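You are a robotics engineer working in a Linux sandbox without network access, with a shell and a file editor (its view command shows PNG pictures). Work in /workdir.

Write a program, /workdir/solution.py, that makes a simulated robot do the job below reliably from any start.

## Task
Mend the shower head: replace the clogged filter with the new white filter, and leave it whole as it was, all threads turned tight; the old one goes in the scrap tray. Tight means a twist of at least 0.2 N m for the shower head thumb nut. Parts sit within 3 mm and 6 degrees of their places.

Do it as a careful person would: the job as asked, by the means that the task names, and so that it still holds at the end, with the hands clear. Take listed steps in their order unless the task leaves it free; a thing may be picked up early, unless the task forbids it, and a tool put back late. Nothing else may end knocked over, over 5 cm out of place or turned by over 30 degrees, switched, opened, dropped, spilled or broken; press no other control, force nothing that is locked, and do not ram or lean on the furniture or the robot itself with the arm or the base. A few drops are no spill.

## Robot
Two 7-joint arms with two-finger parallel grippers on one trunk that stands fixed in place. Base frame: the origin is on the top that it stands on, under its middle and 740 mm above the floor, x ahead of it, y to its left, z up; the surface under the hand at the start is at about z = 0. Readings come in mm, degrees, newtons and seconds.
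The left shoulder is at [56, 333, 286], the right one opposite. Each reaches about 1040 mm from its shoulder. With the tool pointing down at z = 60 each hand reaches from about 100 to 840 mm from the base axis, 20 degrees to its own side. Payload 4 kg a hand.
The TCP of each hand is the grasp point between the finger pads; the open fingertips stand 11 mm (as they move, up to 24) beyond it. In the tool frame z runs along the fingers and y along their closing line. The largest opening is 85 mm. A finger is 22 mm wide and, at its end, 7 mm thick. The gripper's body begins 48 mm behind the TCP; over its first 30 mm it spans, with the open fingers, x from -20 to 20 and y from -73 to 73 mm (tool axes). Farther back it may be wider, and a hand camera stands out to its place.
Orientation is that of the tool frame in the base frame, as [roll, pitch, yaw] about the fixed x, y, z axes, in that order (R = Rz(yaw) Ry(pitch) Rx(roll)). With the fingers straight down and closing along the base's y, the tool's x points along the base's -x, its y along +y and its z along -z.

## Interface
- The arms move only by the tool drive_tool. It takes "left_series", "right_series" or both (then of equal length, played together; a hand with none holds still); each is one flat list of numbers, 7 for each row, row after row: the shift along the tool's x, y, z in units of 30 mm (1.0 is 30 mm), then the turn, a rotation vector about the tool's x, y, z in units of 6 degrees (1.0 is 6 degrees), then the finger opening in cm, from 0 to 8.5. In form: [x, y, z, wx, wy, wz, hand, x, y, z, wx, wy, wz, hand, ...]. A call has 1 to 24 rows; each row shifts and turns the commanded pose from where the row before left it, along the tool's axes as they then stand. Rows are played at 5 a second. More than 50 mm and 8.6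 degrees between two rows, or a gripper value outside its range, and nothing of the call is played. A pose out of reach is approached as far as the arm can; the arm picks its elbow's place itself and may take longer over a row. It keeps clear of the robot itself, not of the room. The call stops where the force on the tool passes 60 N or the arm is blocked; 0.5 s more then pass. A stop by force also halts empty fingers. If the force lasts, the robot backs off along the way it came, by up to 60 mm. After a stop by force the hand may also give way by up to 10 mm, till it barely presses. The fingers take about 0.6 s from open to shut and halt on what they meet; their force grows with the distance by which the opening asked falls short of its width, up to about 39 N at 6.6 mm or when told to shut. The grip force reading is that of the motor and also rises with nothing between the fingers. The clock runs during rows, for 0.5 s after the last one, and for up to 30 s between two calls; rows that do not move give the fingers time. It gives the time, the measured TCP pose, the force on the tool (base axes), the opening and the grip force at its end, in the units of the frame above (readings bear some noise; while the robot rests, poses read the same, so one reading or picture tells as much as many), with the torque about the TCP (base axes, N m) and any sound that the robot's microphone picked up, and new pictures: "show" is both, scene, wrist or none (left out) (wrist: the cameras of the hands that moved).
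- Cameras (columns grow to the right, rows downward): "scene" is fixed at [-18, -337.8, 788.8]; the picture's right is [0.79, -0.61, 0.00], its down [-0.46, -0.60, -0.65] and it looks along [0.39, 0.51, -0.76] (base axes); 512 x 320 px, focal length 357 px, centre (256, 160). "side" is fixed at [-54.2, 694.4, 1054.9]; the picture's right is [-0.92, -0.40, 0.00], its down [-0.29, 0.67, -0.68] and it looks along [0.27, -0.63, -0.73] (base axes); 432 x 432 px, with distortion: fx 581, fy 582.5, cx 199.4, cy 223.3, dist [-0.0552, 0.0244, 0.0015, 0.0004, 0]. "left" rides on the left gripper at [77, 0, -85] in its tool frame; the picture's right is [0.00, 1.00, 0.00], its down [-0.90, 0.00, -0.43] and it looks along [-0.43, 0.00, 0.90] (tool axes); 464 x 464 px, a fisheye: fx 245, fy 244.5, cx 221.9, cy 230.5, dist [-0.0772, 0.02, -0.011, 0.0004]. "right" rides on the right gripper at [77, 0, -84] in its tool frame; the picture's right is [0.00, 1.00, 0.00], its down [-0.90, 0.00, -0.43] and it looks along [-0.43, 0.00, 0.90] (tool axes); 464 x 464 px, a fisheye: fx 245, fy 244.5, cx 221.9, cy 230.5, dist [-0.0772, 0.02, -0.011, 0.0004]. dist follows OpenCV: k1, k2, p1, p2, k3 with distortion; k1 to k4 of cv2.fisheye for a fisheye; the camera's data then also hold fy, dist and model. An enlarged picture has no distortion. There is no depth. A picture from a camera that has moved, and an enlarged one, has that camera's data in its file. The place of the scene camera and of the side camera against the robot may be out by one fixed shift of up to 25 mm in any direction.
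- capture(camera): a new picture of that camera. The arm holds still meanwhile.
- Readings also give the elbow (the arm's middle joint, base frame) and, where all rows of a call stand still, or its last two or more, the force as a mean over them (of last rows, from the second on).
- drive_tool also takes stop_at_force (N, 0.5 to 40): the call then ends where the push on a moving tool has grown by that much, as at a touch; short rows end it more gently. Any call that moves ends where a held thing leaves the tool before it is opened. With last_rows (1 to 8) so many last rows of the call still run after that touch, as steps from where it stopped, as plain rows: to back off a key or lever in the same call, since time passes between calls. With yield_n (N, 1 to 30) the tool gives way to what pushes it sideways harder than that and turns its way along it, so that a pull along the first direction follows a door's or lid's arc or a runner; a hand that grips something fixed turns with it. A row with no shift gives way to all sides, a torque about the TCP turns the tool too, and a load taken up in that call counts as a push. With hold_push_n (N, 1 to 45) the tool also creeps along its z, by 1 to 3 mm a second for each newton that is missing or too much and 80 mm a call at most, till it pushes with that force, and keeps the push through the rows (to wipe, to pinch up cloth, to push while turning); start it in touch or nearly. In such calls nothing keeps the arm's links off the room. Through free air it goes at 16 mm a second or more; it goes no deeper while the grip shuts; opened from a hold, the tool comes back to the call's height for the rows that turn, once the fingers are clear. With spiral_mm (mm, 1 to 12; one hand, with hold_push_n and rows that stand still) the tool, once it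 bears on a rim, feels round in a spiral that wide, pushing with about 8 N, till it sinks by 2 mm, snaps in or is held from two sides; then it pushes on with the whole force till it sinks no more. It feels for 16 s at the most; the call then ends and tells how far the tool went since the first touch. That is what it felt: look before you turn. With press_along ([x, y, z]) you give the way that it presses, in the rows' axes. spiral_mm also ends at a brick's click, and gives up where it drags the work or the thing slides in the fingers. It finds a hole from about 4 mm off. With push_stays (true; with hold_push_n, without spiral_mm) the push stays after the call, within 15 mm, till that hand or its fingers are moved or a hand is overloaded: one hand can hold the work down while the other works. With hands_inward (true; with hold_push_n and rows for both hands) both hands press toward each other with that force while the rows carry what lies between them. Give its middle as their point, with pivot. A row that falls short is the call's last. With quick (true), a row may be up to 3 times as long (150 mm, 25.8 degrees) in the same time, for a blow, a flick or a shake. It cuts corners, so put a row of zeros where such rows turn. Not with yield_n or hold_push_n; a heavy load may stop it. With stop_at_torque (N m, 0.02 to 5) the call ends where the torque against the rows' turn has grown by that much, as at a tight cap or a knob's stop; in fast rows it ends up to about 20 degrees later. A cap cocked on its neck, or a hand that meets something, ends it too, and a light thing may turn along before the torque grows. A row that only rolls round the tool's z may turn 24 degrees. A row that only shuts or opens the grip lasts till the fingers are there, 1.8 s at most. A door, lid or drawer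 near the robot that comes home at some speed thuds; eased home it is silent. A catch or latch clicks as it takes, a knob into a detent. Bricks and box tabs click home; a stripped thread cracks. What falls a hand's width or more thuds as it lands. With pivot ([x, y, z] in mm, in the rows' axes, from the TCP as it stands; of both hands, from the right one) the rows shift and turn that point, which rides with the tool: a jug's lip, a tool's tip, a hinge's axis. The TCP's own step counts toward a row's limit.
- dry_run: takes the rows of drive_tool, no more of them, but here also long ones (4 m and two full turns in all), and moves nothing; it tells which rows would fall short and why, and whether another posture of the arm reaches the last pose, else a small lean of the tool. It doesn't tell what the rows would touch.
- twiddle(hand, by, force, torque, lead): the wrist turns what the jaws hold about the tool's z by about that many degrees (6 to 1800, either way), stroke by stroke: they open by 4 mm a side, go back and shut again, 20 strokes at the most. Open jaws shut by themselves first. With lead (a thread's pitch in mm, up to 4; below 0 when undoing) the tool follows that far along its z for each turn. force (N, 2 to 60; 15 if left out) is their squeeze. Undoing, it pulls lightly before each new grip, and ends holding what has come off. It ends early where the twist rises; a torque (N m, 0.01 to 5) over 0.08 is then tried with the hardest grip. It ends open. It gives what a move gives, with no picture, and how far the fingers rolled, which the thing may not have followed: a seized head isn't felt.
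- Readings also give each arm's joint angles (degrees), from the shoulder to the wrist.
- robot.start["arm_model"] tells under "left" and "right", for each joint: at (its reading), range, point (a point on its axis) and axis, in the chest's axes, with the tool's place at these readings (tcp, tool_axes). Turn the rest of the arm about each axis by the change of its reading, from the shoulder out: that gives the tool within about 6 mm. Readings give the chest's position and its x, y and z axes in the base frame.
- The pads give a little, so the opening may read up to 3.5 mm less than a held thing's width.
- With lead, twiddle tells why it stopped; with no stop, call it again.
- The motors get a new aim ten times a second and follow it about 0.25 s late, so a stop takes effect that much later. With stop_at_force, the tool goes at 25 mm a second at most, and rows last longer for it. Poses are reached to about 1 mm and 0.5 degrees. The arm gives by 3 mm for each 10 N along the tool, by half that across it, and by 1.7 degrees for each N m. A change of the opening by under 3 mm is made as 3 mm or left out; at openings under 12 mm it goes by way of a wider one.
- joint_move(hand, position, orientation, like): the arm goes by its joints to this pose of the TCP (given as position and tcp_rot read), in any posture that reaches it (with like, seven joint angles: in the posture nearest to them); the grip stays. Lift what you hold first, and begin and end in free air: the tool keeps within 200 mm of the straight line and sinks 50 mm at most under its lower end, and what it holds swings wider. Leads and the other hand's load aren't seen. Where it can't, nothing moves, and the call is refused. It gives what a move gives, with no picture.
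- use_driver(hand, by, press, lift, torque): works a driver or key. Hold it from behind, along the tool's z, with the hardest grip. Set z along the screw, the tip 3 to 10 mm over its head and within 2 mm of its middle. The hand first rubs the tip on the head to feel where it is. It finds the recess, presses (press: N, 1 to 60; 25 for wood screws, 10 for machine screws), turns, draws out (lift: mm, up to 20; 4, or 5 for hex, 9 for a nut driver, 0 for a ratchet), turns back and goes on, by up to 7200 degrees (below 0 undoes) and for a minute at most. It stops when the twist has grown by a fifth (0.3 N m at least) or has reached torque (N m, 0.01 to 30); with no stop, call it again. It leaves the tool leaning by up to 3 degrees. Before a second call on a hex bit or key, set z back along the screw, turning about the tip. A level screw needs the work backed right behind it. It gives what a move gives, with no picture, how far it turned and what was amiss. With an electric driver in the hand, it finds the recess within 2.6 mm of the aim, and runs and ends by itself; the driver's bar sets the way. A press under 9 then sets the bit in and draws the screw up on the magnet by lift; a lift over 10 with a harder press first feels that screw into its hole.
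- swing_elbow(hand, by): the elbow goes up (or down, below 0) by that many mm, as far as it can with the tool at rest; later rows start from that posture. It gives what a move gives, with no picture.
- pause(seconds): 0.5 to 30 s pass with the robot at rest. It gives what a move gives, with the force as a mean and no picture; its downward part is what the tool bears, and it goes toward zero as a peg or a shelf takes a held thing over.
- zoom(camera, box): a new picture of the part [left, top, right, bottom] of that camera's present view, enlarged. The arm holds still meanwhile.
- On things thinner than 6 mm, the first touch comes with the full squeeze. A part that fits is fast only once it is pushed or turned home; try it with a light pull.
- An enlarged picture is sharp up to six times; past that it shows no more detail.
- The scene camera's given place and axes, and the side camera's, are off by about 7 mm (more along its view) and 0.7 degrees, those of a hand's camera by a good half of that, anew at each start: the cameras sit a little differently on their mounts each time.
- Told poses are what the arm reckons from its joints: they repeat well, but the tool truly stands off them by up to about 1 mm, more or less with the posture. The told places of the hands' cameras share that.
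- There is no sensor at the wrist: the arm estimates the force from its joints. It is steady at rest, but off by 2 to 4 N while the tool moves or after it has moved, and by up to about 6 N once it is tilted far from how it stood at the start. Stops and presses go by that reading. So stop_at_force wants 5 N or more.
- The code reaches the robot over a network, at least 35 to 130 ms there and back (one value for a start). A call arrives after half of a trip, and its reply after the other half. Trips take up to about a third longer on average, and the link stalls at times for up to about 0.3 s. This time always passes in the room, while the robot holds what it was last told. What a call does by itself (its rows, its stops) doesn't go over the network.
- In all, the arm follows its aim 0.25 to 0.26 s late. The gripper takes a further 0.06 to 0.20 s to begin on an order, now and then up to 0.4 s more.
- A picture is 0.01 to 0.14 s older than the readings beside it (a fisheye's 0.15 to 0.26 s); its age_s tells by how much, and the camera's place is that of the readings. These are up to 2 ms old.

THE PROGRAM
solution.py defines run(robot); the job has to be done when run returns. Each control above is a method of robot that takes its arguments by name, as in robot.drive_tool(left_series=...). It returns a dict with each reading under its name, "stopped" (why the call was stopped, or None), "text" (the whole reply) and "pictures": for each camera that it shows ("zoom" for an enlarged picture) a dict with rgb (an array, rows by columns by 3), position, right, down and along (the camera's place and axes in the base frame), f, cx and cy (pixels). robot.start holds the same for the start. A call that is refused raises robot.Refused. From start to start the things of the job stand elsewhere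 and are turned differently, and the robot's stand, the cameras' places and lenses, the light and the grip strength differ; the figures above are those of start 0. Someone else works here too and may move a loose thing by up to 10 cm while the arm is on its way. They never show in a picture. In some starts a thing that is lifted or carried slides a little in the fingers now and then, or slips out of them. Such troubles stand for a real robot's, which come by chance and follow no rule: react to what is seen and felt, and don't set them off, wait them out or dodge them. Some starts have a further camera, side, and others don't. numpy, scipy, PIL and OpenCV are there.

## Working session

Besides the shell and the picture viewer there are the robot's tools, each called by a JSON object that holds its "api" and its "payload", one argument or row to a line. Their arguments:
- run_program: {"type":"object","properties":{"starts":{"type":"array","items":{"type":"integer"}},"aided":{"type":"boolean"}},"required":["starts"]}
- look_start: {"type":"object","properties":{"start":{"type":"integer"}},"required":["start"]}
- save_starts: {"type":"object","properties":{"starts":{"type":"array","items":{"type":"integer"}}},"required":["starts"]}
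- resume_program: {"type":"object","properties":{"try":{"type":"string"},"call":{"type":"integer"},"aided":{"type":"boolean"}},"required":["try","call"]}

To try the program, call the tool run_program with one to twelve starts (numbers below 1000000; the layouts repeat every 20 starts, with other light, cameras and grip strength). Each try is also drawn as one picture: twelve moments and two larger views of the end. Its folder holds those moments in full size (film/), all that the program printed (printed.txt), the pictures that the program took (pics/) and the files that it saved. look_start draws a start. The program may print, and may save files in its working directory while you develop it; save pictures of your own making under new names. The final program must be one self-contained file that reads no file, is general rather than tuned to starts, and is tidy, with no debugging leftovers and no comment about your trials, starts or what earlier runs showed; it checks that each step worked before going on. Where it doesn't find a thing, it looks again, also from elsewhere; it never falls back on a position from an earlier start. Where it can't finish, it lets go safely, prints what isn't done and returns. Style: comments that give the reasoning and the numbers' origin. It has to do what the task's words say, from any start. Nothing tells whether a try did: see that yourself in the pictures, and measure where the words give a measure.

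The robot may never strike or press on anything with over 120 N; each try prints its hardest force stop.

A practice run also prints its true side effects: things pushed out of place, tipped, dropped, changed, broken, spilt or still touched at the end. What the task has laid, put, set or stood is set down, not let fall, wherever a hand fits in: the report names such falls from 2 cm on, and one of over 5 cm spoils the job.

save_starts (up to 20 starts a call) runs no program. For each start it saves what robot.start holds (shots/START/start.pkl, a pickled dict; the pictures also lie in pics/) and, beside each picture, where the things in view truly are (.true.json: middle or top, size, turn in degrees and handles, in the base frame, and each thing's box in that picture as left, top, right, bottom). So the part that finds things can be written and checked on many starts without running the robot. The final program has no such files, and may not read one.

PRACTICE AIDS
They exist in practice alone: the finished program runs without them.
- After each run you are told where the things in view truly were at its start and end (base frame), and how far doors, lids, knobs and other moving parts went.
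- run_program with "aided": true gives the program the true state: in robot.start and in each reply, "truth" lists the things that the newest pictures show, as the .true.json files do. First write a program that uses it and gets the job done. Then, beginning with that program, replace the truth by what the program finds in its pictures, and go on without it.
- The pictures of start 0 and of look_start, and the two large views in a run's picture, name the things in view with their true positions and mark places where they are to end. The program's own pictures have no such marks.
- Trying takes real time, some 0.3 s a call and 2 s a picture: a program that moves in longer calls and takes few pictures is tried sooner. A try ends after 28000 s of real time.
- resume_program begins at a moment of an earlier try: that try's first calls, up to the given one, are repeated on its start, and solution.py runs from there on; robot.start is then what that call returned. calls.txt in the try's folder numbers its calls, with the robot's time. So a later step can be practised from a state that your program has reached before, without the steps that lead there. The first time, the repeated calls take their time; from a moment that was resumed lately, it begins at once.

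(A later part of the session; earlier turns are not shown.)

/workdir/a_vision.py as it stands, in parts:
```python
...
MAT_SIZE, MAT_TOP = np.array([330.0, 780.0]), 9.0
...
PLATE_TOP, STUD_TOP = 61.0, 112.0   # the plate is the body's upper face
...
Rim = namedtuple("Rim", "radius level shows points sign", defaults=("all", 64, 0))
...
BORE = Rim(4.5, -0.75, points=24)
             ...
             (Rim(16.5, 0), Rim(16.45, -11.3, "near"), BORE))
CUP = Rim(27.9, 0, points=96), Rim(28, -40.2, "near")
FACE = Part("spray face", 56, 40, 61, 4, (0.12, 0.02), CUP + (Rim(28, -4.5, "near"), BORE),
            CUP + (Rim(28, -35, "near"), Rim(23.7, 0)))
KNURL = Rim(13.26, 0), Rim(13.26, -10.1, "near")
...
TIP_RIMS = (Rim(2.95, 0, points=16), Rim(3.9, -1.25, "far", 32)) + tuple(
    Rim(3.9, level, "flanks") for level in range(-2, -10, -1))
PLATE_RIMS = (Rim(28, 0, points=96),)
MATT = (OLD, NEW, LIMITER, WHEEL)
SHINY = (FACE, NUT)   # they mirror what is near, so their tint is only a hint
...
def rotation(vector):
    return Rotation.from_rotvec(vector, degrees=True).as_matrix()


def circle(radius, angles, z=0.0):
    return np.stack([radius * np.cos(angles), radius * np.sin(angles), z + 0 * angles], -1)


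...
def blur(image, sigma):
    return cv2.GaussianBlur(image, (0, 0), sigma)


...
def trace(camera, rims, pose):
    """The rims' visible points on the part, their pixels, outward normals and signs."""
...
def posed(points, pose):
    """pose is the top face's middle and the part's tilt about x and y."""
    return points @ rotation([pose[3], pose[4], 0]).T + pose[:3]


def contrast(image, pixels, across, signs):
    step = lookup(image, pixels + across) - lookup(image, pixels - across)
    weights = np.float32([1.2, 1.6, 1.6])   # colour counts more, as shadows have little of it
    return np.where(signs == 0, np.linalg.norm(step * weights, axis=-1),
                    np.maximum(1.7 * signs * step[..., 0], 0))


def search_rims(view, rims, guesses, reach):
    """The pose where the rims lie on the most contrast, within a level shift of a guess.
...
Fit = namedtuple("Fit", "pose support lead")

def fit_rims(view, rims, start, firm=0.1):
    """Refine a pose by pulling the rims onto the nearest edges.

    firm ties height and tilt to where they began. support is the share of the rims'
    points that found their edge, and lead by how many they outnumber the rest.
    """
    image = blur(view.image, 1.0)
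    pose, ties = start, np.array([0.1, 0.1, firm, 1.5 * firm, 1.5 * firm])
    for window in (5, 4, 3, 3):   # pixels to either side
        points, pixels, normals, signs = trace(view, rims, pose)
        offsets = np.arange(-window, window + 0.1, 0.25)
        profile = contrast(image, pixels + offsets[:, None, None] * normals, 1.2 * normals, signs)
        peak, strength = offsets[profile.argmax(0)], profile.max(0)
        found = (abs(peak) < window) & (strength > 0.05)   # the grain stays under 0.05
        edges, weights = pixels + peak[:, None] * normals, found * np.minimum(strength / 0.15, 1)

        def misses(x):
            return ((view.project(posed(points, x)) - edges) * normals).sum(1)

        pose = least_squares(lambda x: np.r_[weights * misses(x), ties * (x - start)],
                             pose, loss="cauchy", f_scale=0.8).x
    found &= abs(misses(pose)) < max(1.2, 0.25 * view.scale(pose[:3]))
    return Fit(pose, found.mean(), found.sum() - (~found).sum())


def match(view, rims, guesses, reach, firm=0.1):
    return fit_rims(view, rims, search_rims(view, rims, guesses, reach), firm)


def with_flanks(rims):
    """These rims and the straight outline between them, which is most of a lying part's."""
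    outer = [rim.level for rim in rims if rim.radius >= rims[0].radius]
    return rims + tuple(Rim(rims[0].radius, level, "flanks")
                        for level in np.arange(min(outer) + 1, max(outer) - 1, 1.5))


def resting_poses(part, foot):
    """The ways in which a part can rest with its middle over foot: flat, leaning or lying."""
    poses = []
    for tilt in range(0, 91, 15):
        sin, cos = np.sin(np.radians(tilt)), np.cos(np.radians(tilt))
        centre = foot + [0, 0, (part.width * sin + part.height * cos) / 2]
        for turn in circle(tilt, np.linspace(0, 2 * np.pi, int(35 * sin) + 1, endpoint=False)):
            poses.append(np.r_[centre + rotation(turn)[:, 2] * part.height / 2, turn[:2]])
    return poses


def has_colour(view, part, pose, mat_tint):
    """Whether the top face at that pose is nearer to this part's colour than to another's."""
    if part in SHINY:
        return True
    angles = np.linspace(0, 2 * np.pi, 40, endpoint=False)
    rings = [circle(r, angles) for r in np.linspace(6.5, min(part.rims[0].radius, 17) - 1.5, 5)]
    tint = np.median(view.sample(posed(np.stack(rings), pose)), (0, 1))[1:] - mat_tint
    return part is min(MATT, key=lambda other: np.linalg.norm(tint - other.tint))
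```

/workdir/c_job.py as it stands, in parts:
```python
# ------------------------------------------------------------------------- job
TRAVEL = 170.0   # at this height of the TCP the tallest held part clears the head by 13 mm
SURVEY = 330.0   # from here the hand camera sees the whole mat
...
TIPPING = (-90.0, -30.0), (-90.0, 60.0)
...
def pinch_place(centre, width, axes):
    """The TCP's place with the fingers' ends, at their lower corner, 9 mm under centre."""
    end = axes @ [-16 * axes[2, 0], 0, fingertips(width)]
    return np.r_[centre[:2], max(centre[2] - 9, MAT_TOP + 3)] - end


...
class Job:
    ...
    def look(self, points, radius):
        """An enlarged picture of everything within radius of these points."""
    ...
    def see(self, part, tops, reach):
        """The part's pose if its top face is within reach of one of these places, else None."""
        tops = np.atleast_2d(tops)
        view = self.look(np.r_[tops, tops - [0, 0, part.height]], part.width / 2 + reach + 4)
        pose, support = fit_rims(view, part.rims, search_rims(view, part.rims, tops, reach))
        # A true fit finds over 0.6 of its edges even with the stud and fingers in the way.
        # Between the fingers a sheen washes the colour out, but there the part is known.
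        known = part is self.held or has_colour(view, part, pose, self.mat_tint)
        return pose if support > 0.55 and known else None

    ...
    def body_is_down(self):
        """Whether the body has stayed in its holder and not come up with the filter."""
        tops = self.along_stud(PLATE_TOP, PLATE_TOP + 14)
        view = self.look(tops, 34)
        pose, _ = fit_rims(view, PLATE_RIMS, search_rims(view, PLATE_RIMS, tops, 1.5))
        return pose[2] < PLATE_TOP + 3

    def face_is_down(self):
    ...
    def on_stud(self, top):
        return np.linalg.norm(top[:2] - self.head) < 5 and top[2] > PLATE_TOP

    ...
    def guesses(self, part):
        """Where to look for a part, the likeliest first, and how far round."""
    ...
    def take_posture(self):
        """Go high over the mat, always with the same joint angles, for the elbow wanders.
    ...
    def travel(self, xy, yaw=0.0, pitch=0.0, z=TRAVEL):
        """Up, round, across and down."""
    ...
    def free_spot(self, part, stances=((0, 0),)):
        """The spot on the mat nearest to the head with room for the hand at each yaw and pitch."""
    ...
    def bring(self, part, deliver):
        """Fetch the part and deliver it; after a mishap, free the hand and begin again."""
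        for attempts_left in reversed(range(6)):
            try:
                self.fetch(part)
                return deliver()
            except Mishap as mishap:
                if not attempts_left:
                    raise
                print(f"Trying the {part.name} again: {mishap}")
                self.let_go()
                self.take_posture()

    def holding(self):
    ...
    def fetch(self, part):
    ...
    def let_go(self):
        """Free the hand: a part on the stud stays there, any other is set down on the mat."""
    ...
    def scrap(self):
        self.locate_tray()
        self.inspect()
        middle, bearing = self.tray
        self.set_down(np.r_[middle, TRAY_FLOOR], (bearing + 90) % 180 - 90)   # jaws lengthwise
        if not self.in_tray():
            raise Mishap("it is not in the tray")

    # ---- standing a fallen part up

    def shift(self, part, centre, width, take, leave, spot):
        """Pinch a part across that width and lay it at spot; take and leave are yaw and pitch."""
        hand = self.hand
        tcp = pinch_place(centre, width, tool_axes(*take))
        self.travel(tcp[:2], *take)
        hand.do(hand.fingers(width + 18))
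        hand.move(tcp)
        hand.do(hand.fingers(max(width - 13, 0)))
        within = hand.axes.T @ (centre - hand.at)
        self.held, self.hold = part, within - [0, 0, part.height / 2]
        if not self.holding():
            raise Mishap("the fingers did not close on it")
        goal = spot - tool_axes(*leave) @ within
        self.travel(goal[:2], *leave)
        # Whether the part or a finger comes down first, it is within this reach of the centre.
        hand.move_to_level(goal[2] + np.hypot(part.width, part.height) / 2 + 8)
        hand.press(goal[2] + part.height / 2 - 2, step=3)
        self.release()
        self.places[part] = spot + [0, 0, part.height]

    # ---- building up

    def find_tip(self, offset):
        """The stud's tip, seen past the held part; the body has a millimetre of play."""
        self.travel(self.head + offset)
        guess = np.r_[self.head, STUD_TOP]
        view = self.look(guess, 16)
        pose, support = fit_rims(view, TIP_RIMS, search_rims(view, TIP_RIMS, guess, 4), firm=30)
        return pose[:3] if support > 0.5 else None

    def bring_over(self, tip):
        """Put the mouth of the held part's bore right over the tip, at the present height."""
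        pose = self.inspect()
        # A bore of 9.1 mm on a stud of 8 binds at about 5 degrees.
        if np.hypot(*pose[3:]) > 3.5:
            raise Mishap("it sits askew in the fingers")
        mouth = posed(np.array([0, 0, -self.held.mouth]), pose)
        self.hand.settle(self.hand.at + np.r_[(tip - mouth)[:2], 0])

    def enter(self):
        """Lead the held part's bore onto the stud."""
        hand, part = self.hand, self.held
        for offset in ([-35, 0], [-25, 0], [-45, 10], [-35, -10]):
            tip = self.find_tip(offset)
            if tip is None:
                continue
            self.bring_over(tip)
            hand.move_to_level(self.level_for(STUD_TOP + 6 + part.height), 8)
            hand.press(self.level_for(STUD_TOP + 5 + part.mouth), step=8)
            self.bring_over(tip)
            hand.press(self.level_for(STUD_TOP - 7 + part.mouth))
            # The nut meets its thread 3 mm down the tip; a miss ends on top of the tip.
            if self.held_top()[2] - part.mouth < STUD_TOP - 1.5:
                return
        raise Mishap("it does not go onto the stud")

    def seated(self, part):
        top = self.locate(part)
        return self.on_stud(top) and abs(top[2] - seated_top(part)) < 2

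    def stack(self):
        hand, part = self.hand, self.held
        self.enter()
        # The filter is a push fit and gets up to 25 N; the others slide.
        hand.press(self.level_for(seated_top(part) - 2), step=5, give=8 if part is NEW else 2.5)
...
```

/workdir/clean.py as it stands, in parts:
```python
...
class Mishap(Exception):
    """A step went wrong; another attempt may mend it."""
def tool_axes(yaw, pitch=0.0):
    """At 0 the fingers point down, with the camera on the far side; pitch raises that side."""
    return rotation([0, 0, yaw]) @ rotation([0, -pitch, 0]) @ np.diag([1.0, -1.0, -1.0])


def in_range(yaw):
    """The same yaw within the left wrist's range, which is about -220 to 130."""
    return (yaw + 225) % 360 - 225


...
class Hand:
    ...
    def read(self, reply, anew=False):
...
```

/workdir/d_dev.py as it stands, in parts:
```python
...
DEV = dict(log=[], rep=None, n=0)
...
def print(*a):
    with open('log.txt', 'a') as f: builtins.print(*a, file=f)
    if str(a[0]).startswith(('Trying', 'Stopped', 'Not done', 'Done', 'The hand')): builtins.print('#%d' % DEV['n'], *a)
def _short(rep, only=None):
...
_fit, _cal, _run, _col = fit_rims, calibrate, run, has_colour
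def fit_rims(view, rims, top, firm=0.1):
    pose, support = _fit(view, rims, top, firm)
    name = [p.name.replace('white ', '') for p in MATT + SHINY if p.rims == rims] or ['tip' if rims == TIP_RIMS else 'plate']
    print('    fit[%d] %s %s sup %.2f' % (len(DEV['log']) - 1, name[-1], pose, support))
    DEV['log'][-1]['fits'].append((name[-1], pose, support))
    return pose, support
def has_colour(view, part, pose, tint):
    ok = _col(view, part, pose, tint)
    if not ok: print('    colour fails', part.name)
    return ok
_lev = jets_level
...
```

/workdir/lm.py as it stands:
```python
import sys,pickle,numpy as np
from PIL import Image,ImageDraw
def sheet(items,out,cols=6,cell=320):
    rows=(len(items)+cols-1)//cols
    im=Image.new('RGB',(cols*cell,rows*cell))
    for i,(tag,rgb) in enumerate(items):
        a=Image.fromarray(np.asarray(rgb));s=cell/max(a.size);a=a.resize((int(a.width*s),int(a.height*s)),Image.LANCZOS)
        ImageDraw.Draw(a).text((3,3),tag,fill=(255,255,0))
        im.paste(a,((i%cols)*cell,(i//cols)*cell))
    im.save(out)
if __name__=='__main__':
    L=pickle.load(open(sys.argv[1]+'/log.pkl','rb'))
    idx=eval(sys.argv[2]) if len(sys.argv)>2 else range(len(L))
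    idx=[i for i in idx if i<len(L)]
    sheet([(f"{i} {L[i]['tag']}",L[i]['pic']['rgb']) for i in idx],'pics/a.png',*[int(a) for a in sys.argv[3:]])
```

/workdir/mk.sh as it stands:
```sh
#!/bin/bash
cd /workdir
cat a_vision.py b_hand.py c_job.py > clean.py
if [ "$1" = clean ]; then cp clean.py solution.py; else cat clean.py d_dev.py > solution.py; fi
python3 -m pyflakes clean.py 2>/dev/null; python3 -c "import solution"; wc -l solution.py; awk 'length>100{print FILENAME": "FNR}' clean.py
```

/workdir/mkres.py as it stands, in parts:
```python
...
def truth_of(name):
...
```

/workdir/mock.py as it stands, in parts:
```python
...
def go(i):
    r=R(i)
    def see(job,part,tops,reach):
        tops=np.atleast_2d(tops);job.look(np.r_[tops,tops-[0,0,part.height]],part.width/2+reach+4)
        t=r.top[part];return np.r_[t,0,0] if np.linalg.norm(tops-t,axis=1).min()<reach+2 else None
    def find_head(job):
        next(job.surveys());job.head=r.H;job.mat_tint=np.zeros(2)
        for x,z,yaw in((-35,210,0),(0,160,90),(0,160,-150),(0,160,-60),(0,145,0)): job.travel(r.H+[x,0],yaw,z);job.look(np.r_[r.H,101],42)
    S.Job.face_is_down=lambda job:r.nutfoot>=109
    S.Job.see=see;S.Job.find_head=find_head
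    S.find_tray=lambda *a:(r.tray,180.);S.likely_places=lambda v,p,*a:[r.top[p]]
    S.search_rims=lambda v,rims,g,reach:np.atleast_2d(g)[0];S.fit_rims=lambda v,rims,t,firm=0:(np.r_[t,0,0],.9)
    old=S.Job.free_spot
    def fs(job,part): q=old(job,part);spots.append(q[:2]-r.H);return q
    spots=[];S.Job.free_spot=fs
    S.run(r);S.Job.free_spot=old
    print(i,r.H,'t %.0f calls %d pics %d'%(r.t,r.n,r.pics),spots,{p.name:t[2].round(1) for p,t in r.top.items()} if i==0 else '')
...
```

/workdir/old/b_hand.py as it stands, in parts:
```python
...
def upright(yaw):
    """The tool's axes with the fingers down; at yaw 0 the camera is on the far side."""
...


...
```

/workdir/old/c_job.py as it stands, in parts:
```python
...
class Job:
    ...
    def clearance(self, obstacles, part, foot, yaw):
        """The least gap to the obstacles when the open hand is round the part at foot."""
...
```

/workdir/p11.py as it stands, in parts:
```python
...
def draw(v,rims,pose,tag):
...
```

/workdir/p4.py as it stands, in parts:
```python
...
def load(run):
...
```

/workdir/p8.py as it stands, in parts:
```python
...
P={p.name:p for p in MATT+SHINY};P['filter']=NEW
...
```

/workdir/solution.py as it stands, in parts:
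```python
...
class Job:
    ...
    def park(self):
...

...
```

```bash
cd /workdir && python3 - <<'EOF'
s=open('a_vision.py').read()
old=s[s.index('def with_flanks'):s.index('def has_colour')]
new='''def with_flanks(rims):
    """These rims and the straight outline between the first two: most of a lying part's."""
    return rims + tuple(Rim(rims[0].radius, level, "flanks")
                        for level in np.arange(rims[1].level + 1, -1, 1.5))


def middle_of(part, pose):
    return posed(np.array([0, 0, -part.height / 2]), pose)


def rough_rest(view, part, foot, reach):
    """Fit the bare outline of a part that may stand, lean or lie anywhere near foot."""
    poses = []
    for tilt in range(0, 91, 15):
        sin, cos = np.sin(np.radians(tilt)), np.cos(np.radians(tilt))
        middle = foot + [0, 0, (part.width * sin + part.height * cos) / 2]
        for turn in circle(tilt, np.linspace(0, 2 * np.pi, int(35 * sin) + 1, endpoint=False)):
            poses.append(np.r_[middle + rotation(turn)[:, 2] * part.height / 2, turn[:2]])
    return match(view, with_flanks(part.rims[:2]), poses, reach)


def fine_rest(views, part, rough):
    """The fit that close views bear out best, and which way the part's top then faces.

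    An outline alone tells neither which end is up nor a slight lean from none.
    """
    ends = [(part.rims, 1)] + ([(part.under, -1)] if part.under else [])
    flat = np.r_[middle_of(part, rough)[:2], MAT_TOP + part.height, 0, 0]
    trials = []
    for (rims, end), pose in itertools.product(ends, (rough, flat)):
        fits = []
        for view in views:
            fits.append(match(view, with_flanks(rims), [pose], 5))
            pose = fits[-1].pose
        fit = Fit(pose, np.mean([fit.support for fit in fits]), sum(fit.lead for fit in fits))
        trials.append((fit, end * rotation([*pose[3:], 0])[:, 2]))
    return max(trials, key=lambda trial: trial[0].lead)


'''
s=s.replace(old,new)
open('a_vision.py','w').write(s)
EOF
cat > p17.py <<'EOF'
from p8 import *
from p11 import draw
from lm import sheet
import time,re
if __name__=='__main__':
    rng=np.random.default_rng(0);it=[]
    for run in sys.argv[1].split(','):
        L=[e for e in pickle.load(open(f'runs/{run}/log.pkl','rb')) if e['tag'][-2]=='shots']
        log=open(f'runs/{run}/printed.txt').read()
        for k in range(0,len(L),3):
            m=re.search(r'#%d (\w+ \w+) '%L[k+2]['n'],log);part=P[m[1]]
            t=[t for e in L[k:k+3] for t in e['truth'] if part.name in t['name']][0]
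            vs=[view(e) for e in L[k:k+3]]
            foot=np.r_[t['centre'][:2]+rng.uniform(-9,9,2),9];t0=time.time()
            c=rough_rest(vs[0],part,foot,15);t1=time.time()
            f,up=fine_rest(vs[1:],part,c.pose)
            print(run[:3],L[k]['n'],'%-14s'%part.name,'tilt',t['tilt'],'coarse %.2f'%c.support,middle_of(part,c.pose)-t['centre'],'| %.2f/%d'%f[1:],'err',middle_of(part,f.pose)-t['centre'],'tilt %.0f'%np.degrees(np.arccos(up[2])),'b %.0f'%np.degrees(np.arctan2(up[1],up[0])),has_colour(vs[2],part,f.pose,L[k]['tint']),'%.1fs %.1fs'%(t1-t0,time.time()-t1))
            it+=[draw(vs[2],with_flanks(part.rims if up[2]>0 or not part.under else part.under),f.pose,str(L[k]['n']))]
    if len(sys.argv)>2: sheet([it[i] for i in eval(sys.argv[2])],'pics/a.png',6,280)
EOF
python3 p17.py 014_start20,015_start20
```

```text
015 35 spray face     tilt 90 coarse 0.76 [ 0.31 -0.12 -1.32] | 0.80/221 err [ 0.88 -0.08 -1.97] tilt 89 b 90 True 2.8s 0.3s
015 58 spray face     tilt 180 coarse 0.84 [ 0.39 -0.38 -0.15] | 0.69/164 err [ 1.03 -1.39  0.51] tilt 0 b -178 True 2.8s 0.3s
015 78 spray face     tilt 90 coarse 0.92 [ 0.13  0.37 -3.2 ] | 0.82/189 err [ 1.32 -1.23  0.16] tilt 89 b -90 True 2.8s 0.3s
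015 100 spray face     tilt 0 coarse 0.85 [ 0.73  0.17 -0.06] | 0.81/270 err [ 1.44 -0.96  0.8 ] tilt 0 b -176 True 2.9s 0.2s
015 133 thumb nut      tilt 90 coarse 0.83 [-1.33  0.05 -4.71] | 0.95/126 err [ 0.03 -1.11 -1.1 ] tilt 90 b 88 True 1.1s 0.2s
015 150 thumb nut      tilt 180 coarse 1.00 [-3.01  0.16 -8.57] | 0.84/230 err [ 0.66 -1.97 -2.89] tilt 180 b 132 True 1.1s 0.2s
015 167 thumb nut      tilt 0 coarse 1.00 [-2.53  0.56 -3.87] | 0.79/134 err [ 0.94 -2.12  2.48] tilt 2 b 129 True 1.1s 0.2s
015 183 thumb nut      tilt 90 coarse 0.73 [-1.15  3.49 -7.9 ] | 0.81/218 err [ 0.58  2.87 -1.1 ] tilt 90 b 90 True 1.1s 0.2s
015 219 white filter   tilt 90 coarse 1.00 [ 0.13 -0.79 -0.26] | 0.95/175 err [ 0.33 -1.43  0.31] tilt 90 b 90 True 1.3s 0.2s
015 237 white filter   tilt 180 coarse 1.00 [-2.92 -1.29 -4.46] | 0.98/242 err [-0.16 -1.83 -0.12] tilt 180 b -13 True 1.2s 0.2s
015 255 white filter   tilt 90 coarse 1.00 [ 0.19 -0.55  0.07] | 0.99/138 err [-0.23 -1.57  0.21] tilt 90 b 90 True 1.2s 0.2s
015 273 white filter   tilt 0 coarse 0.81 [-0.65 -0.18 -1.11] | 1.00/630 err [-0.08 -1.01 -0.63] tilt 0 b -122 True 1.2s 0.2s
```

```bash
cd /workdir && cat > p19.py <<'EOF'
from p8 import *
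from p11 import draw
from lm import sheet
L={e['n']:e for e in pickle.load(open('runs/015_start20/log.pkl','rb')) if e['tag'][-2]=='shots'}
print(sorted(L)[:12])
it=[]
for n in (56,58,98,100):
    e=L[n];v=view(e);t=[t for t in e['truth'] if 'spray' in t['name']][0]
    for rims in (FACE.rims,FACE.under):
        f=match(v,with_flanks(rims),[np.r_[t['centre'][:2],49,0,0]],5);print(n,f)
        it.append(draw(v,with_flanks(rims),f.pose,'%d %.2f %d'%(n,*f[1:])))
sheet(it,'pics/a.png',4,464)
EOF
python3 p19.py
```

```text
[35, 36, 38, 58, 59, 61, 78, 79, 81, 100, 101, 103]Traceback (most recent call last):
  File "/workdir/p19.py", line 8, in <module>
    e=L[n];v=view(e);t=[t for t in e['truth'] if 'spray' in t['name']][0]
      ~^^^
KeyError: 56
```

View /workdir/pics/a.png

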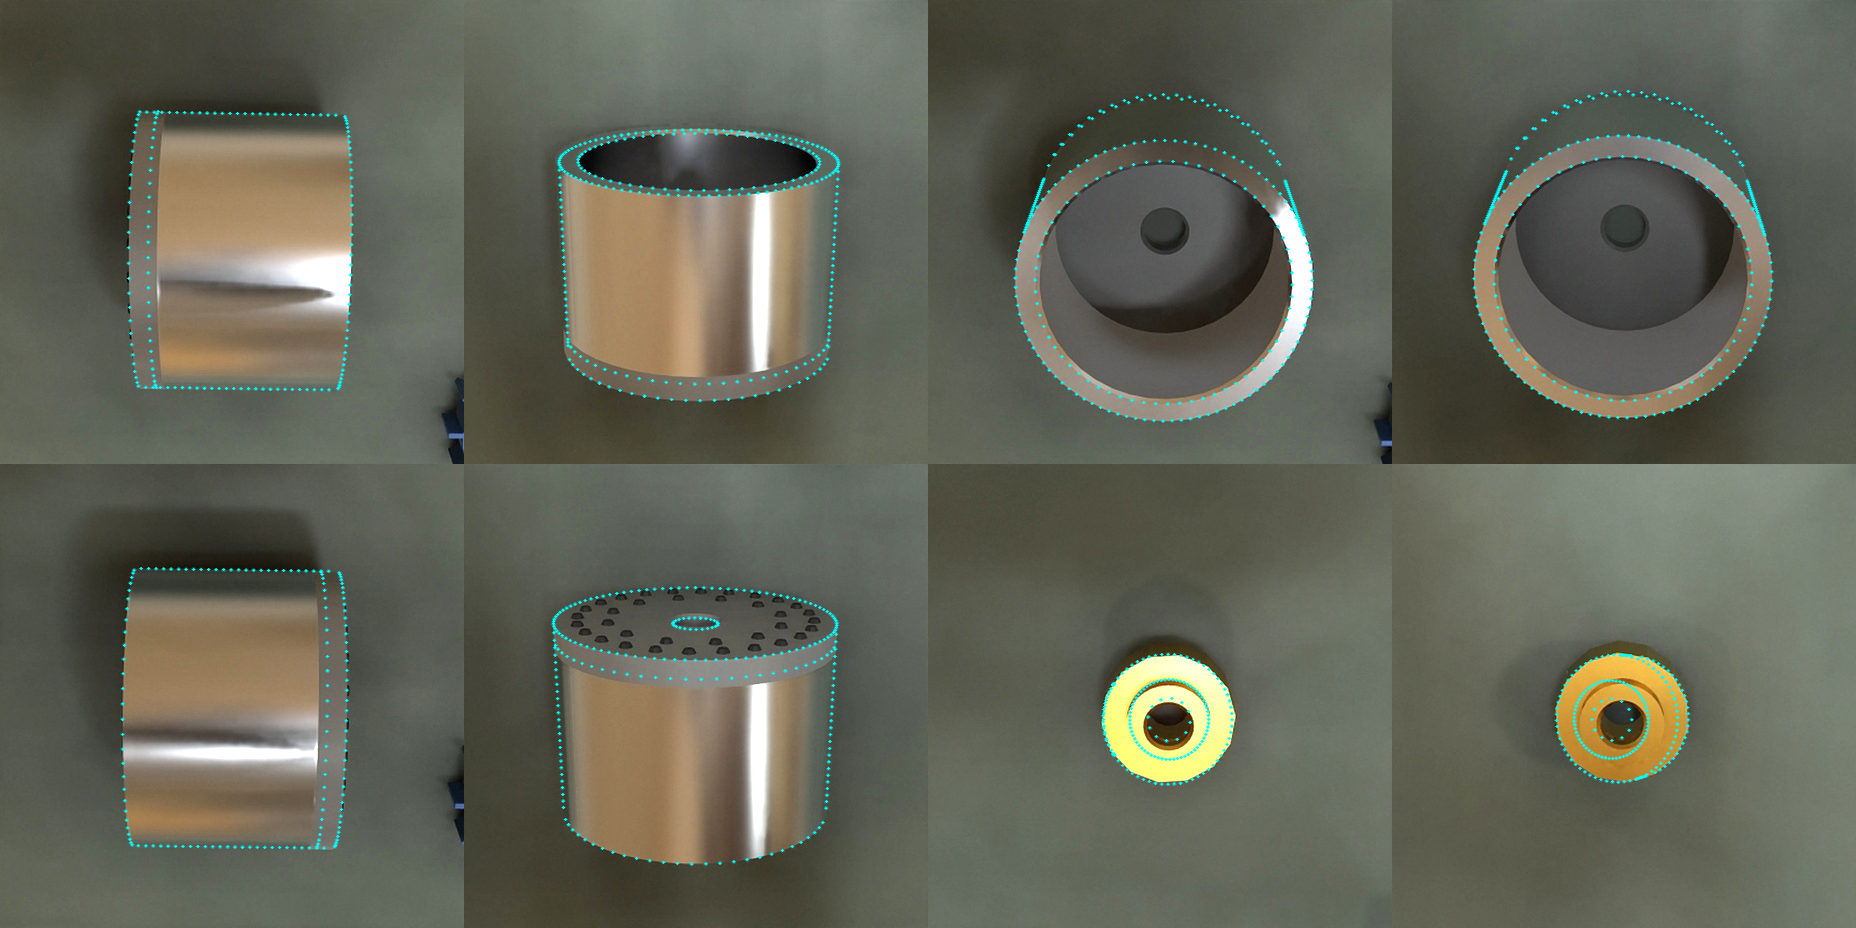

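```bash
cd /workdir && sed -i 's/(56,58,98,100)/(59,61,101,103)/' p19.py && python3 p19.py
```

```text
[35, 36, 38, 58, 59, 61, 78, 79, 81, 100, 101, 103]
59 Fit(pose=array([449.42, 379.54,  49.61,   0.25,   0.08]), support=np.float64(0.6898148148148148), lead=np.int64(82))
59 Fit(pose=array([449.44, 379.52,  49.7 ,   0.26,   0.04]), support=np.float64(0.66015625), lead=np.int64(82))
61 Fit(pose=array([449.95, 378.61,  49.51,   0.02,  -0.25]), support=np.float64(0.6851851851851852), lead=np.int64(80))
61 Fit(pose=array([449.98, 378.56,  49.52,   0.1 ,  -0.13]), support=np.float64(0.6328125), lead=np.int64(68))
101 Fit(pose=array([448.98, 380.03,  49.41,   0.37,   0.26]), support=np.float64(0.8240740740740741), lead=np.int64(140))
101 Fit(pose=array([449.02, 380.04,  49.48,   0.36,   0.27]), support=np.float64(0.5859375), lead=np.int64(44))
103 Fit(pose=array([449.33, 379.04,  49.75,   0.03,  -0.32]), support=np.float64(0.7777777777777778), lead=np.int64(120))
103 Fit(pose=array([449.33, 379.  ,  49.84,   0.02,  -0.28]), support=np.float64(0.59765625), lead=np.int64(50))
```

View /workdir/pics/a.png

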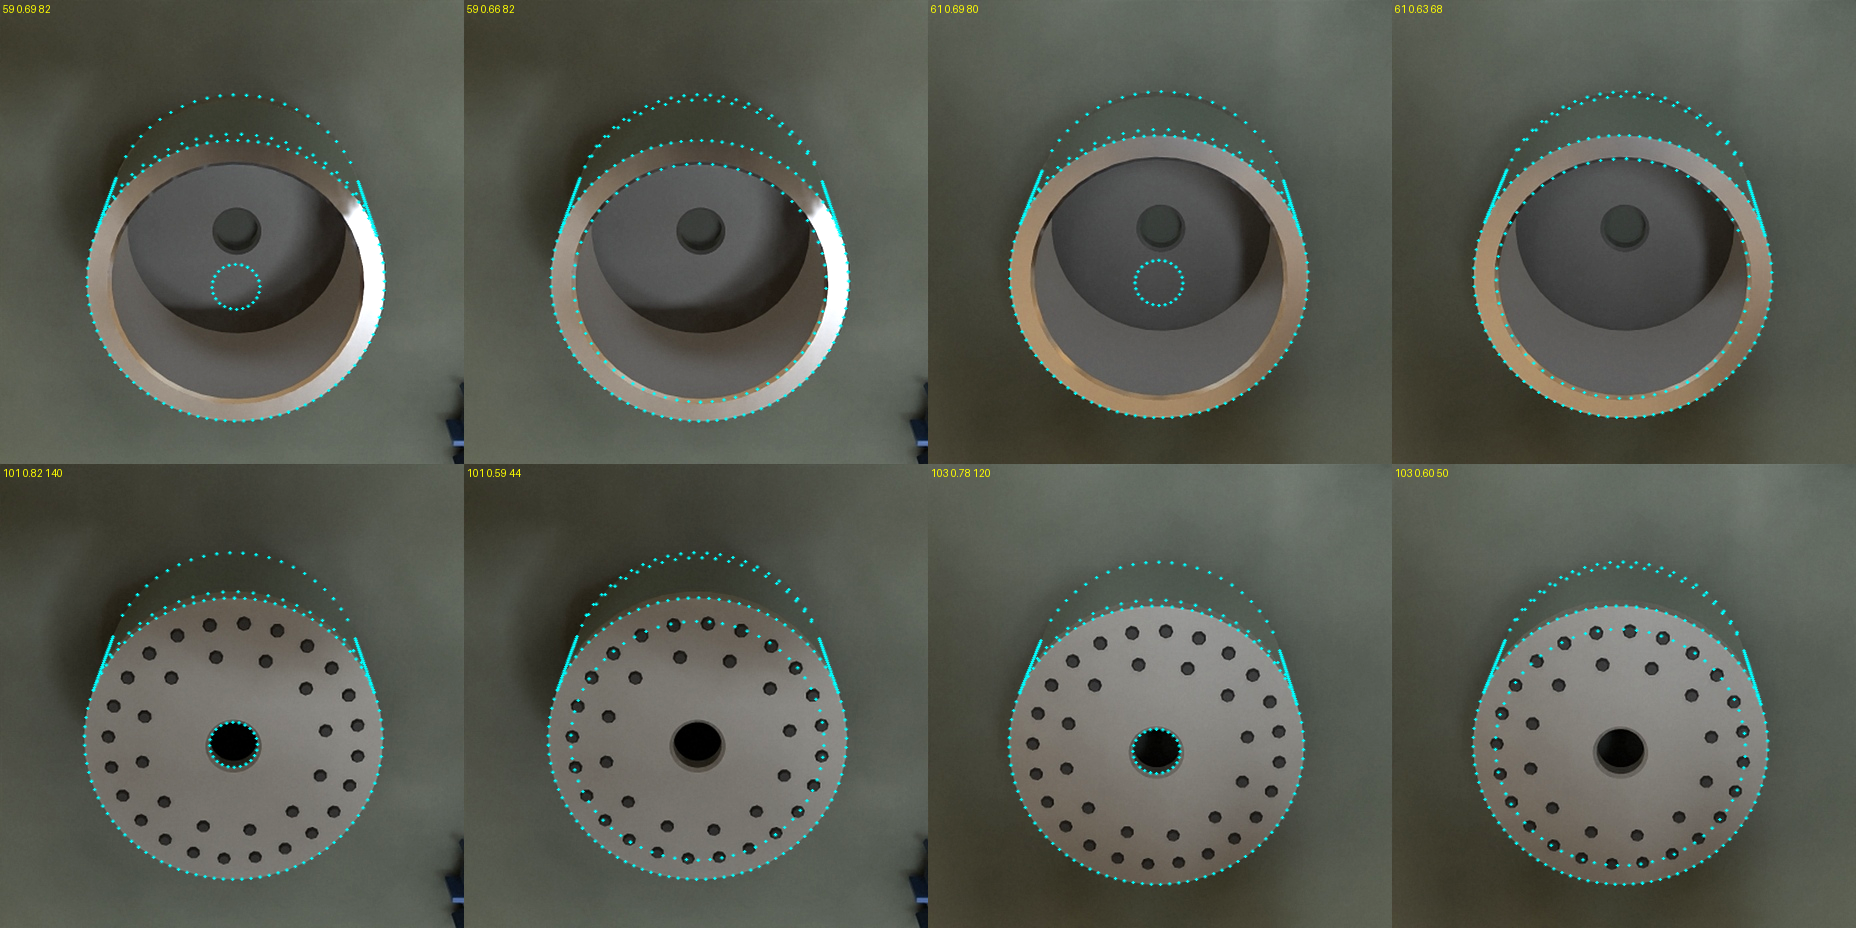

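```bash
cd /workdir && cat > p20.py <<'EOF'
from p8 import *
L={e['n']:e for e in pickle.load(open('runs/015_start20/log.pkl','rb')) if e['tag'][-2]=='shots'}
def scan(ns,base,radii,levels,shows):
    tot=np.zeros((len(radii),len(levels)))
    for n in ns:
        e=L[n];v=view(e);t=[t for t in e['truth'] if 'spray' in t['name']][0]
        f=match(v,with_flanks(base),[np.r_[t['centre'][:2],49,0,0]],5);im=blur(v.image,1.)
        for i,r in enumerate(radii):
            for j,l in enumerate(levels):
                _,px,nm,sg=trace(v,(Rim(r,l,shows),),f.pose)
                tot[i,j]+=np.log1p(contrast(im,px[None],1.2*nm,sg)/.06).mean()/len(ns)
    i,j=np.unravel_index(tot.argmax(),tot.shape);print(shows,radii[i],levels[j],tot.max())
scan((59,61),FACE.under,np.arange(3.5,6.5,.1),np.arange(-42,-30,.25),'all')
scan((59,61),FACE.under,np.arange(21,25,.1),np.arange(-42,-30,.25),'far')
scan((59,61),FACE.under,np.arange(21,25,.1),np.arange(-3,1,.25),'all')
scan((101,103),FACE.rims,np.arange(27.5,28.5,.1),np.arange(-7,-2,.25),'near')
EOF
python3 p20.py
```

```text
all 5.300000000000002 -35.25 1.862425470676107
far 23.20000000000003 -34.0 1.9976957194348053
all 23.70000000000004 -1.75 1.95220760278623
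near 27.5 -2.25 1.7180706898451263
```

```bash
cd /workdir && python3 - <<'EOF'
s=open('a_vision.py').read()
s=s.replace('''            CUP + (Rim(28, -35, "near"), Rim(23.7, 0)))''','''            CUP + (Rim(23.6, -1), Rim(23.2, -34.3, "far"), Rim(5.3, -35, points=24)))''')
open('a_vision.py','w').write(s)
EOF
python3 p17.py 015_start20; python3 p19.py
cat > p21.py <<'EOF'
# effect of the FACE rim change on all logged upright face pictures
from p8 import *
OLDR=(Rim(28, 0, points=96), Rim(28, -3.5, "near"), Rim(28, -40.3, "near"), BORE)
alts={'old':OLDR,'new':FACE.rims,'b':(Rim(28,0,points=96),Rim(28,-40.3,'near'),Rim(28,-3.5,'near'),BORE),'c':(Rim(27.9,0,points=96),Rim(28,-40.2,'near'),Rim(28,-3.5,'near'),BORE),'d':(Rim(27.9,0,points=96),Rim(28,-40.2,'near'),Rim(28,-5,'near'),BORE)}
del alts['b']
st={}
for d in sorted(glob.glob('runs/013*')):
    for e in pickle.load(open(d+'/log.pkl','rb')):
        for name,pose,sup in e['fits']:
            if name!='spray face' or sup<.55: continue
            t=[t for t in e['truth'] if 'spray' in t['name']]
            if not t: continue
            t=t[0];tr=np.r_[t['centre'][:2],t['foot_top_z'][1]]
            if np.linalg.norm(tr-pose[:3])>5: continue
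            v=view(e)
            for k,r in alts.items():
                f=match(v,r,[pose[:3]+[1,-1,0.5]],3)
                st.setdefault((e['tag'][-3],k),[]).append(np.r_[f.pose[:3]-tr,np.hypot(*f.pose[3:])-t['tilt'],f.support])
for k in sorted(st):
    a=np.array(st[k]);print('%-26s'%str(k),len(a),'mean',a.mean(0),'sd',a.std(0),'minsup %.2f'%a[:,4].min(),'maxtilt %.1f'%a[:,3].max())
EOF
python3 p21.py
```

```text
015 35 spray face     tilt 90 coarse 0.76 [ 0.31 -0.12 -1.32] | 0.61/61 err [ 0.76  0.02 -2.27] tilt 91 b -90 True 3.0s 0.4s
015 58 spray face     tilt 180 coarse 0.84 [ 0.39 -0.38 -0.15] | 0.82/376 err [ 1.06 -1.41  0.5 ] tilt 180 b 29 True 2.9s 0.2s
015 78 spray face     tilt 90 coarse 0.92 [ 0.13  0.37 -3.2 ] | 0.79/138 err [ 1.32 -1.22  0.13] tilt 89 b -90 True 2.8s 0.3s
015 100 spray face     tilt 0 coarse 0.85 [ 0.73  0.17 -0.06] | 0.81/270 err [ 1.44 -0.96  0.8 ] tilt 0 b -176 True 2.7s 0.3s
015 133 thumb nut      tilt 90 coarse 0.83 [-1.33  0.05 -4.71] | 0.95/126 err [ 0.03 -1.11 -1.1 ] tilt 90 b 88 True 1.1s 0.2s
015 150 thumb nut      tilt 180 coarse 1.00 [-3.01  0.16 -8.57] | 0.84/230 err [ 0.66 -1.97 -2.89] tilt 180 b 132 True 1.1s 0.2s
015 167 thumb nut      tilt 0 coarse 1.00 [-2.53  0.56 -3.87] | 0.79/134 err [ 0.94 -2.12  2.48] tilt 2 b 129 True 1.1s 0.2s
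015 183 thumb nut      tilt 90 coarse 0.73 [-1.15  3.49 -7.9 ] | 0.81/218 err [ 0.58  2.87 -1.1 ] tilt 90 b 90 True 1.1s 0.2s
015 219 white filter   tilt 90 coarse 1.00 [ 0.13 -0.79 -0.26] | 0.95/175 err [ 0.33 -1.43  0.31] tilt 90 b 90 True 1.2s 0.2s
015 237 white filter   tilt 180 coarse 1.00 [-2.92 -1.29 -4.46] | 0.98/242 err [-0.16 -1.83 -0.12] tilt 180 b -13 True 1.2s 0.2s
015 255 white filter   tilt 90 coarse 1.00 [ 0.19 -0.55  0.07] | 0.99/138 err [-0.23 -1.57  0.21] tilt 90 b 90 True 1.2s 0.2s
015 273 white filter   tilt 0 coarse 0.81 [-0.65 -0.18 -1.11] | 1.00/630 err [-0.08 -1.01 -0.63] tilt 0 b -122 True 1.2s 0.2s
[35, 36, 38, 58, 59, 61, 78, 79, 81, 100, 101, 103]
59 Fit(pose=array([449.42, 379.54,  49.61,   0.25,   0.08]), support=np.float64(0.6898148148148148), lead=np.int64(82))
59 Fit(pose=array([449.45, 379.53,  49.62,   0.22,   0.09]), support=np.float64(0.7744107744107744), lead=np.int64(163))
61 Fit(pose=array([449.95, 378.61,  49.51,   0.02,  -0.25]), support=np.float64(0.6851851851851852), lead=np.int64(80))
61 Fit(pose=array([449.96, 378.54,  49.5 ,   0.16,  -0.3 ]), support=np.float64(0.8484848484848485), lead=np.int64(207))
101 Fit(pose=array([448.98, 380.03,  49.41,   0.37,   0.26]), support=np.float64(0.8240740740740741), lead=np.int64(140))
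101 Fit(pose=array([448.99, 380.03,  49.41,   0.41,   0.28]), support=np.float64(0.5050505050505051), lead=np.int64(3))
103 Fit(pose=array([449.33, 379.04,  49.75,   0.03,  -0.32]), support=np.float64(0.7777777777777778), lead=np.int64(120))
103 Fit(pose=array([449.33, 379.02,  49.79,   0.02,  -0.31]), support=np.float64(0.49158249158249157), lead=np.int64(-5))
('fetch', 'c')             23 mean [ 0.53 -0.02  0.66  0.32  0.79] sd [0.73 0.61 0.35 0.14 0.06] minsup 0.70 maxtilt 0.6
('fetch', 'd')             23 mean [ 0.41 -0.02  0.59  0.25  0.87] sd [0.74 0.61 0.36 0.17 0.07] minsup 0.73 maxtilt 0.7
('fetch', 'new')           23 mean [ 0.49 -0.02  0.64  0.27  0.88] sd [0.74 0.61 0.36 0.14 0.07] minsup 0.77 maxtilt 0.6
('fetch', 'old')           23 mean [ 0.29 -0.03  0.29  0.28  0.78] sd [0.72 0.61 0.35 0.22 0.06] minsup 0.67 maxtilt 0.8
('inspect', 'c')           45 mean [0.35 0.   0.08 0.22 0.75] sd [0.83 0.77 0.48 0.27 0.03] minsup 0.65 maxtilt 1.1
('inspect', 'd')           45 mean [0.28 0.   0.04 0.17 0.86] sd [0.82 0.77 0.48 0.23 0.03] minsup 0.77 maxtilt 0.7
('inspect', 'new')         45 mean [0.37 0.   0.09 0.23 0.85] sd [0.83 0.77 0.48 0.25 0.03] minsup 0.77 maxtilt 0.9
('inspect', 'old')         45 mean [ 0.14 -0.   -0.14  0.2   0.73] sd [0.83 0.77 0.48 0.27 0.03] minsup 0.64 maxtilt 1.2
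('locate', 'c')            46 mean [0.68 0.03 0.82 0.37 0.77] sd [0.68 0.6  0.28 0.18 0.07] minsup 0.65 maxtilt 0.8
('locate', 'd')            46 mean [0.57 0.03 0.72 0.32 0.82] sd [0.69 0.6  0.28 0.2  0.06] minsup 0.72 maxtilt 0.8
('locate', 'new')          46 mean [0.62 0.03 0.77 0.33 0.81] sd [0.69 0.6  0.28 0.18 0.06] minsup 0.69 maxtilt 0.8
('locate', 'old')          46 mean [0.43 0.03 0.26 0.35 0.75] sd [0.68 0.6  0.31 0.2  0.07] minsup 0.61 maxtilt 0.9
```

```bash
cd /workdir && python3 - <<'EOF'
s=open('a_vision.py').read()
s=s.replace('''CUP = Rim(27.9, 0, points=96), Rim(28, -40.2, "near")''','''CUP = Rim(28, 0, points=96), Rim(28, -40.3, "near")''').replace('Rim(28, -4.5, "near")','Rim(28, -5, "near")')
open('a_vision.py','w').write(s)

s=open('c_job.py').read()
def rep(a,b):
    global s
    assert s.count(a)==1,(s.count(a),a)
    s=s.replace(a,b)
rep('''        pose, support = fit_rims(view, part.rims, search_rims(view, part.rims, tops, reach))
''','''        pose, support, _ = match(view, part.rims, tops, reach)
''')
rep('''        view = self.look(tops, 34)
        pose, _ = fit_rims(view, PLATE_RIMS, search_rims(view, PLATE_RIMS, tops, 1.5))
        return pose[2] < PLATE_TOP + 3
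''','''        return match(self.look(tops, 34), PLATE_RIMS, tops, 1.5).pose[2] < PLATE_TOP + 3
''')
rep('''        view = self.look(guess, 16)
        pose, support = fit_rims(view, TIP_RIMS, search_rims(view, TIP_RIMS, guess, 4), firm=30)
''','''        pose, support, _ = match(self.look(guess, 16), TIP_RIMS, guess, 4, firm=30)
''')
rep('''        for attempts_left in reversed(range(6)):
            try:
                self.fetch(part)
                return deliver()
            except Mishap as mishap:
                if not attempts_left:
                    raise
                print(f"Trying the {part.name} again: {mishap}")
                self.let_go()
                self.take_posture()
''','''        for attempt in range(ATTEMPTS):
            try:
                if attempt:
                    self.let_go()
                    self.take_posture()
                    self.stand_up(part)
                self.fetch(part)
                return deliver()
            except Mishap as mishap:
                print(f"Trouble with the {part.name}: {mishap}")
        raise Mishap(f"{ATTEMPTS} attempts at the {part.name} have failed")
''')
rep('''TRAVEL = 170.0 ''','''ATTEMPTS = 6     # at each step
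TRAVEL = 170.0 ''')
rep('''    # ---- standing a fallen part up

''','''    # ---- standing a fallen part up

    def examine(self, part, near):
        """The part's middle and the way its top faces, if it rests anyhow near there, else None."""
        foot = np.r_[near[:2], MAT_TOP]
        self.travel(foot[:2])
        rough = rough_rest(self.look(foot, 120), part, foot, 20)
        if rough.support < 0.5:
            return None
        middle, views = middle_of(part, rough.pose), []
        away = in_range(np.angle(complex(*(middle[:2] - self.head)), deg=True))
        for yaw in np.clip(away, -150, 60) + [-45, 45]:   # so that the head hides none of it
            self.travel(middle[:2], yaw)
            views.append(self.look(middle, 45))
        (pose, support, _), up = fine_rest(views, part, rough.pose)
        middle = middle_of(part, pose)
        is_body = np.linalg.norm(middle[:2] - self.head) < 15   # it is as wide as the spray face
        if support < 0.55 or is_body or not has_colour(views[-1], part, pose, self.mat_tint):
            return None
        return middle, up

    def locate_fallen(self, part):
        """Like locate, for a part that may have toppled: its middle and the way its top faces."""
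        for tops, reach in self.guesses(part):
            if self.on_stud(tops[0]):
                self.travel(self.head)
                pose = self.see(part, tops, reach)
                rest = None if pose is None else (middle_of(part, pose), np.array([0, 0, 1]))
            else:
                rest = self.examine(part, tops[0])
            if rest is not None:
                self.places[part] = rest[0] + [0, 0, part.height / 2]
                return rest
        raise Mishap(f"the {part.name} is not to be seen")

    def stand_up(self, part):
        """Tip the part over, a quarter turn at a time, till it stands upright."""
        for _ in range(8):
            middle, up = self.locate_fallen(part)
            if up[2] > 0.99:   # within 8 degrees
                return
            spot = self.free_spot(part, TIPPING)
            # The jaws of the tipping hand close along x, so the part's axis has to lie across x.
            if np.linalg.norm((middle - spot)[:2]) < 25 and abs(up[0]) < 0.4:
                self.shift(part, middle, part.width, *TIPPING, spot)
                continue
            obstacles, grips = self.obstacles(part), []
            lying, bearing = abs(up[2]) < 0.7, np.degrees(np.arctan2(up[1], up[0]))
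            for turn in range(0, 360, 90 if lying else 30):
                yaw, by_ends = in_range(bearing + turn), lying and turn % 180
                width, axes = part.height if by_ends else part.width, tool_axes(yaw)
                room = clearance(obstacles, pinch_place(middle, width, axes), axes, width)
                if -195 < yaw < 105:
                    merit = min(room, 10) - abs(np.sin(np.radians(turn))) - abs(yaw + 45) / 200
                    grips.append((merit, width, (yaw, 0), (0 if by_ends else -90, 0)))
            self.shift(part, middle, *max(grips)[1:], spot)
        raise Mishap("it does not stand up")

''')
open('c_job.py','w').write(s)

s=open('d_dev.py').read()
old=s[s.index('def fit_rims'):s.index('def has_colour')]
new='''def fit_rims(view, rims, top, firm=0.1):
    fit = _fit(view, rims, top, firm)
    name = [p.name.replace('white ', '') for p in MATT + SHINY if p.rims == rims] or ['tip' if rims == TIP_RIMS else 'plate' if rims == PLATE_RIMS else 'rest%d' % len(rims)]
    print('    fit[%d] %s %s sup %.2f lead %d' % (len(DEV['log']) - 1, name[-1], *fit))
    DEV['log'][-1]['fits'].append((name[-1], fit.pose, fit.support))
    return fit
_fine = fine_rest
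def fine_rest(views, part, rough):
    fit, up = _fine(views, part, rough); print('    REST', part.name, middle_of(part, fit.pose), 'up', up, 'sup %.2f' % fit.support); return fit, up
'''
s=s.replace(old,new).replace("('Trying', ","('Trouble', ")
open('d_dev.py','w').write(s)
s=open('mock.py').read()
s=s.replace("S.search_rims=lambda v,rims,g,reach:np.atleast_2d(g)[0];S.fit_rims=lambda v,rims,t,firm=0:(np.r_[t,0,0],.9)","S.match=lambda v,rims,g,reach,firm=0:S.Fit(np.r_[np.atleast_2d(g)[0],0,0],.9,10)")
open('mock.py','w').write(s)
EOF
./mk.sh && python3 mock.py; cat runs/011_start4/printed.txt | tail -20; tail -3 runs/011_start4/calls.txt
```

```text
1238 solution.py
Done: the white filter is in, the nut is tight and the clogged filter is in the tray.
0 [330. 110.] t 604 calls 305 pics 95 [array([ 50., 110.]), array([100.,  40.]), array([120., 150.]), array([ 70., 220.])] {'clogged filter': np.float64(25.0), 'white filter': np.float64(73.0), 'flow limiter': np.float64(84.0), 'swirl wheel': np.float64(95.0), 'spray face': np.float64(101.0), 'thumb nut': np.float64(115.0)}
Done: the white filter is in, the nut is tight and the clogged filter is in the tray.
1 [330. 210.] t 603 calls 305 pics 95 [array([ 75., 100.]), array([ 65., 200.]), array([115.,  30.]), array([105., -60.])] 
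Done: the white filter is in, the nut is tight and the clogged filter is in the tray.
5 [280. 160.] t 607 calls 305 pics 95 [array([110., 100.]), array([110.,   0.]), array([120., 180.]), array([110., 270.])] 
Done: the white filter is in, the nut is tight and the clogged filter is in the tray.
9 [280. 110.] t 604 calls 305 pics 95 [array([90., 90.]), array([120., 180.]), array([110.,  10.]), array([ 90., -80.])] 
Done: the white filter is in, the nut is tight and the clogged filter is in the tray.
19 [330. 260.] t 607 calls 305 pics 95 [array([ 70., 105.]), array([120.,  35.]), array([ 50., 185.]), array([120., 235.])] 
Done: the white filter is in, the nut is tight and the clogged filter is in the tray.
3 [330. 160.] t 605 calls 305 pics 95 [array([65., 95.]), array([115., 165.]), array([105.,  25.]), array([ 65., 255.])] 
#201 Trying the white filter again: it has been moved
#335 Trying the spray face again: stopped in row 8 (left hand): the held thing left the tool; the commanded pose is now the measured one
#379 Trying the spray face again: the spray face is not to be seen
#423 Trying the spray face again: the spray face is not to be seen
#467 Trying the spray face again: the spray face is not to be seen
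#511 Trying the spray face again: the spray face is not to be seen
#555 Stopped: the spray face is not to be seen
#557 Not done: put on the spray face; screw the thumb nut tight; check the head and the tray
555 713.2 s zoom
556 714.2 s drive_tool
557 715.2 s drive_tool
```

```bash
cd /workdir && cat > e_fix.py <<'EOF'
def body(job, name):
    part = globals()[name]
    job.let_go(); job.take_posture()
    try:
        job.stand_up(part)
        builtins.print('#%d' % DEV['n'], 'stood', truth_of(part.name))
        job.fetch(part)
        builtins.print('#%d' % DEV['n'], 'fetched')
        job.park()
    except Mishap as m:
        builtins.print('#%d' % DEV['n'], 'mishap', m); job.let_go()
EOF
python3 mkres.py 011_start4 335 e_fix.py "name='FACE'" && tail -32 solution.py | head -8
```

```text
1238 solution.py
    try: _run(Spy(robot))
    finally: pickle.dump(DEV['log'], open('log.pkl', 'wb'))


STATE = {'mount': [-0.12079452586104843, -1.0585486011458272, -1.2199040895154296, 0.05298251372002699, 0.14576285352341792, -1.0192643487577737], 'tint': [-0.07958458364009857, -0.09167447686195374], 'head': [329.87646073711096, 159.05411644498656], 'mat': [360.0, 160.0, 9.0], 'places': {'white filter': [330.0, 159.0, 73.0], 'spray face': [440.0, 209.0, 64.0], 'thumb nut': [399.0, 280.0, 23.0], 'body': [330.0, 160.0, 112.0], 'parts board': [360.0, 160.0, 26.0], 'scrap tray': [310.0, -120.0, 31.0], 'leaflet': [644.0, 193.0, 265.0], 'swirl wheel': [331.0, 160.0, 95.0], 'flow limiter': [331.0, 160.0, 84.0], 'clogged filter': [311.0, -120.0, 25.0]}, 'posture': [24.0, 7.0, -18.0, 95.0, 2.0, 78.0, -43.0]}
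ARGS = {'name': 'FACE'}
def truth_of(name):
    for t in DEV['rep'].get('truth') or []:
```

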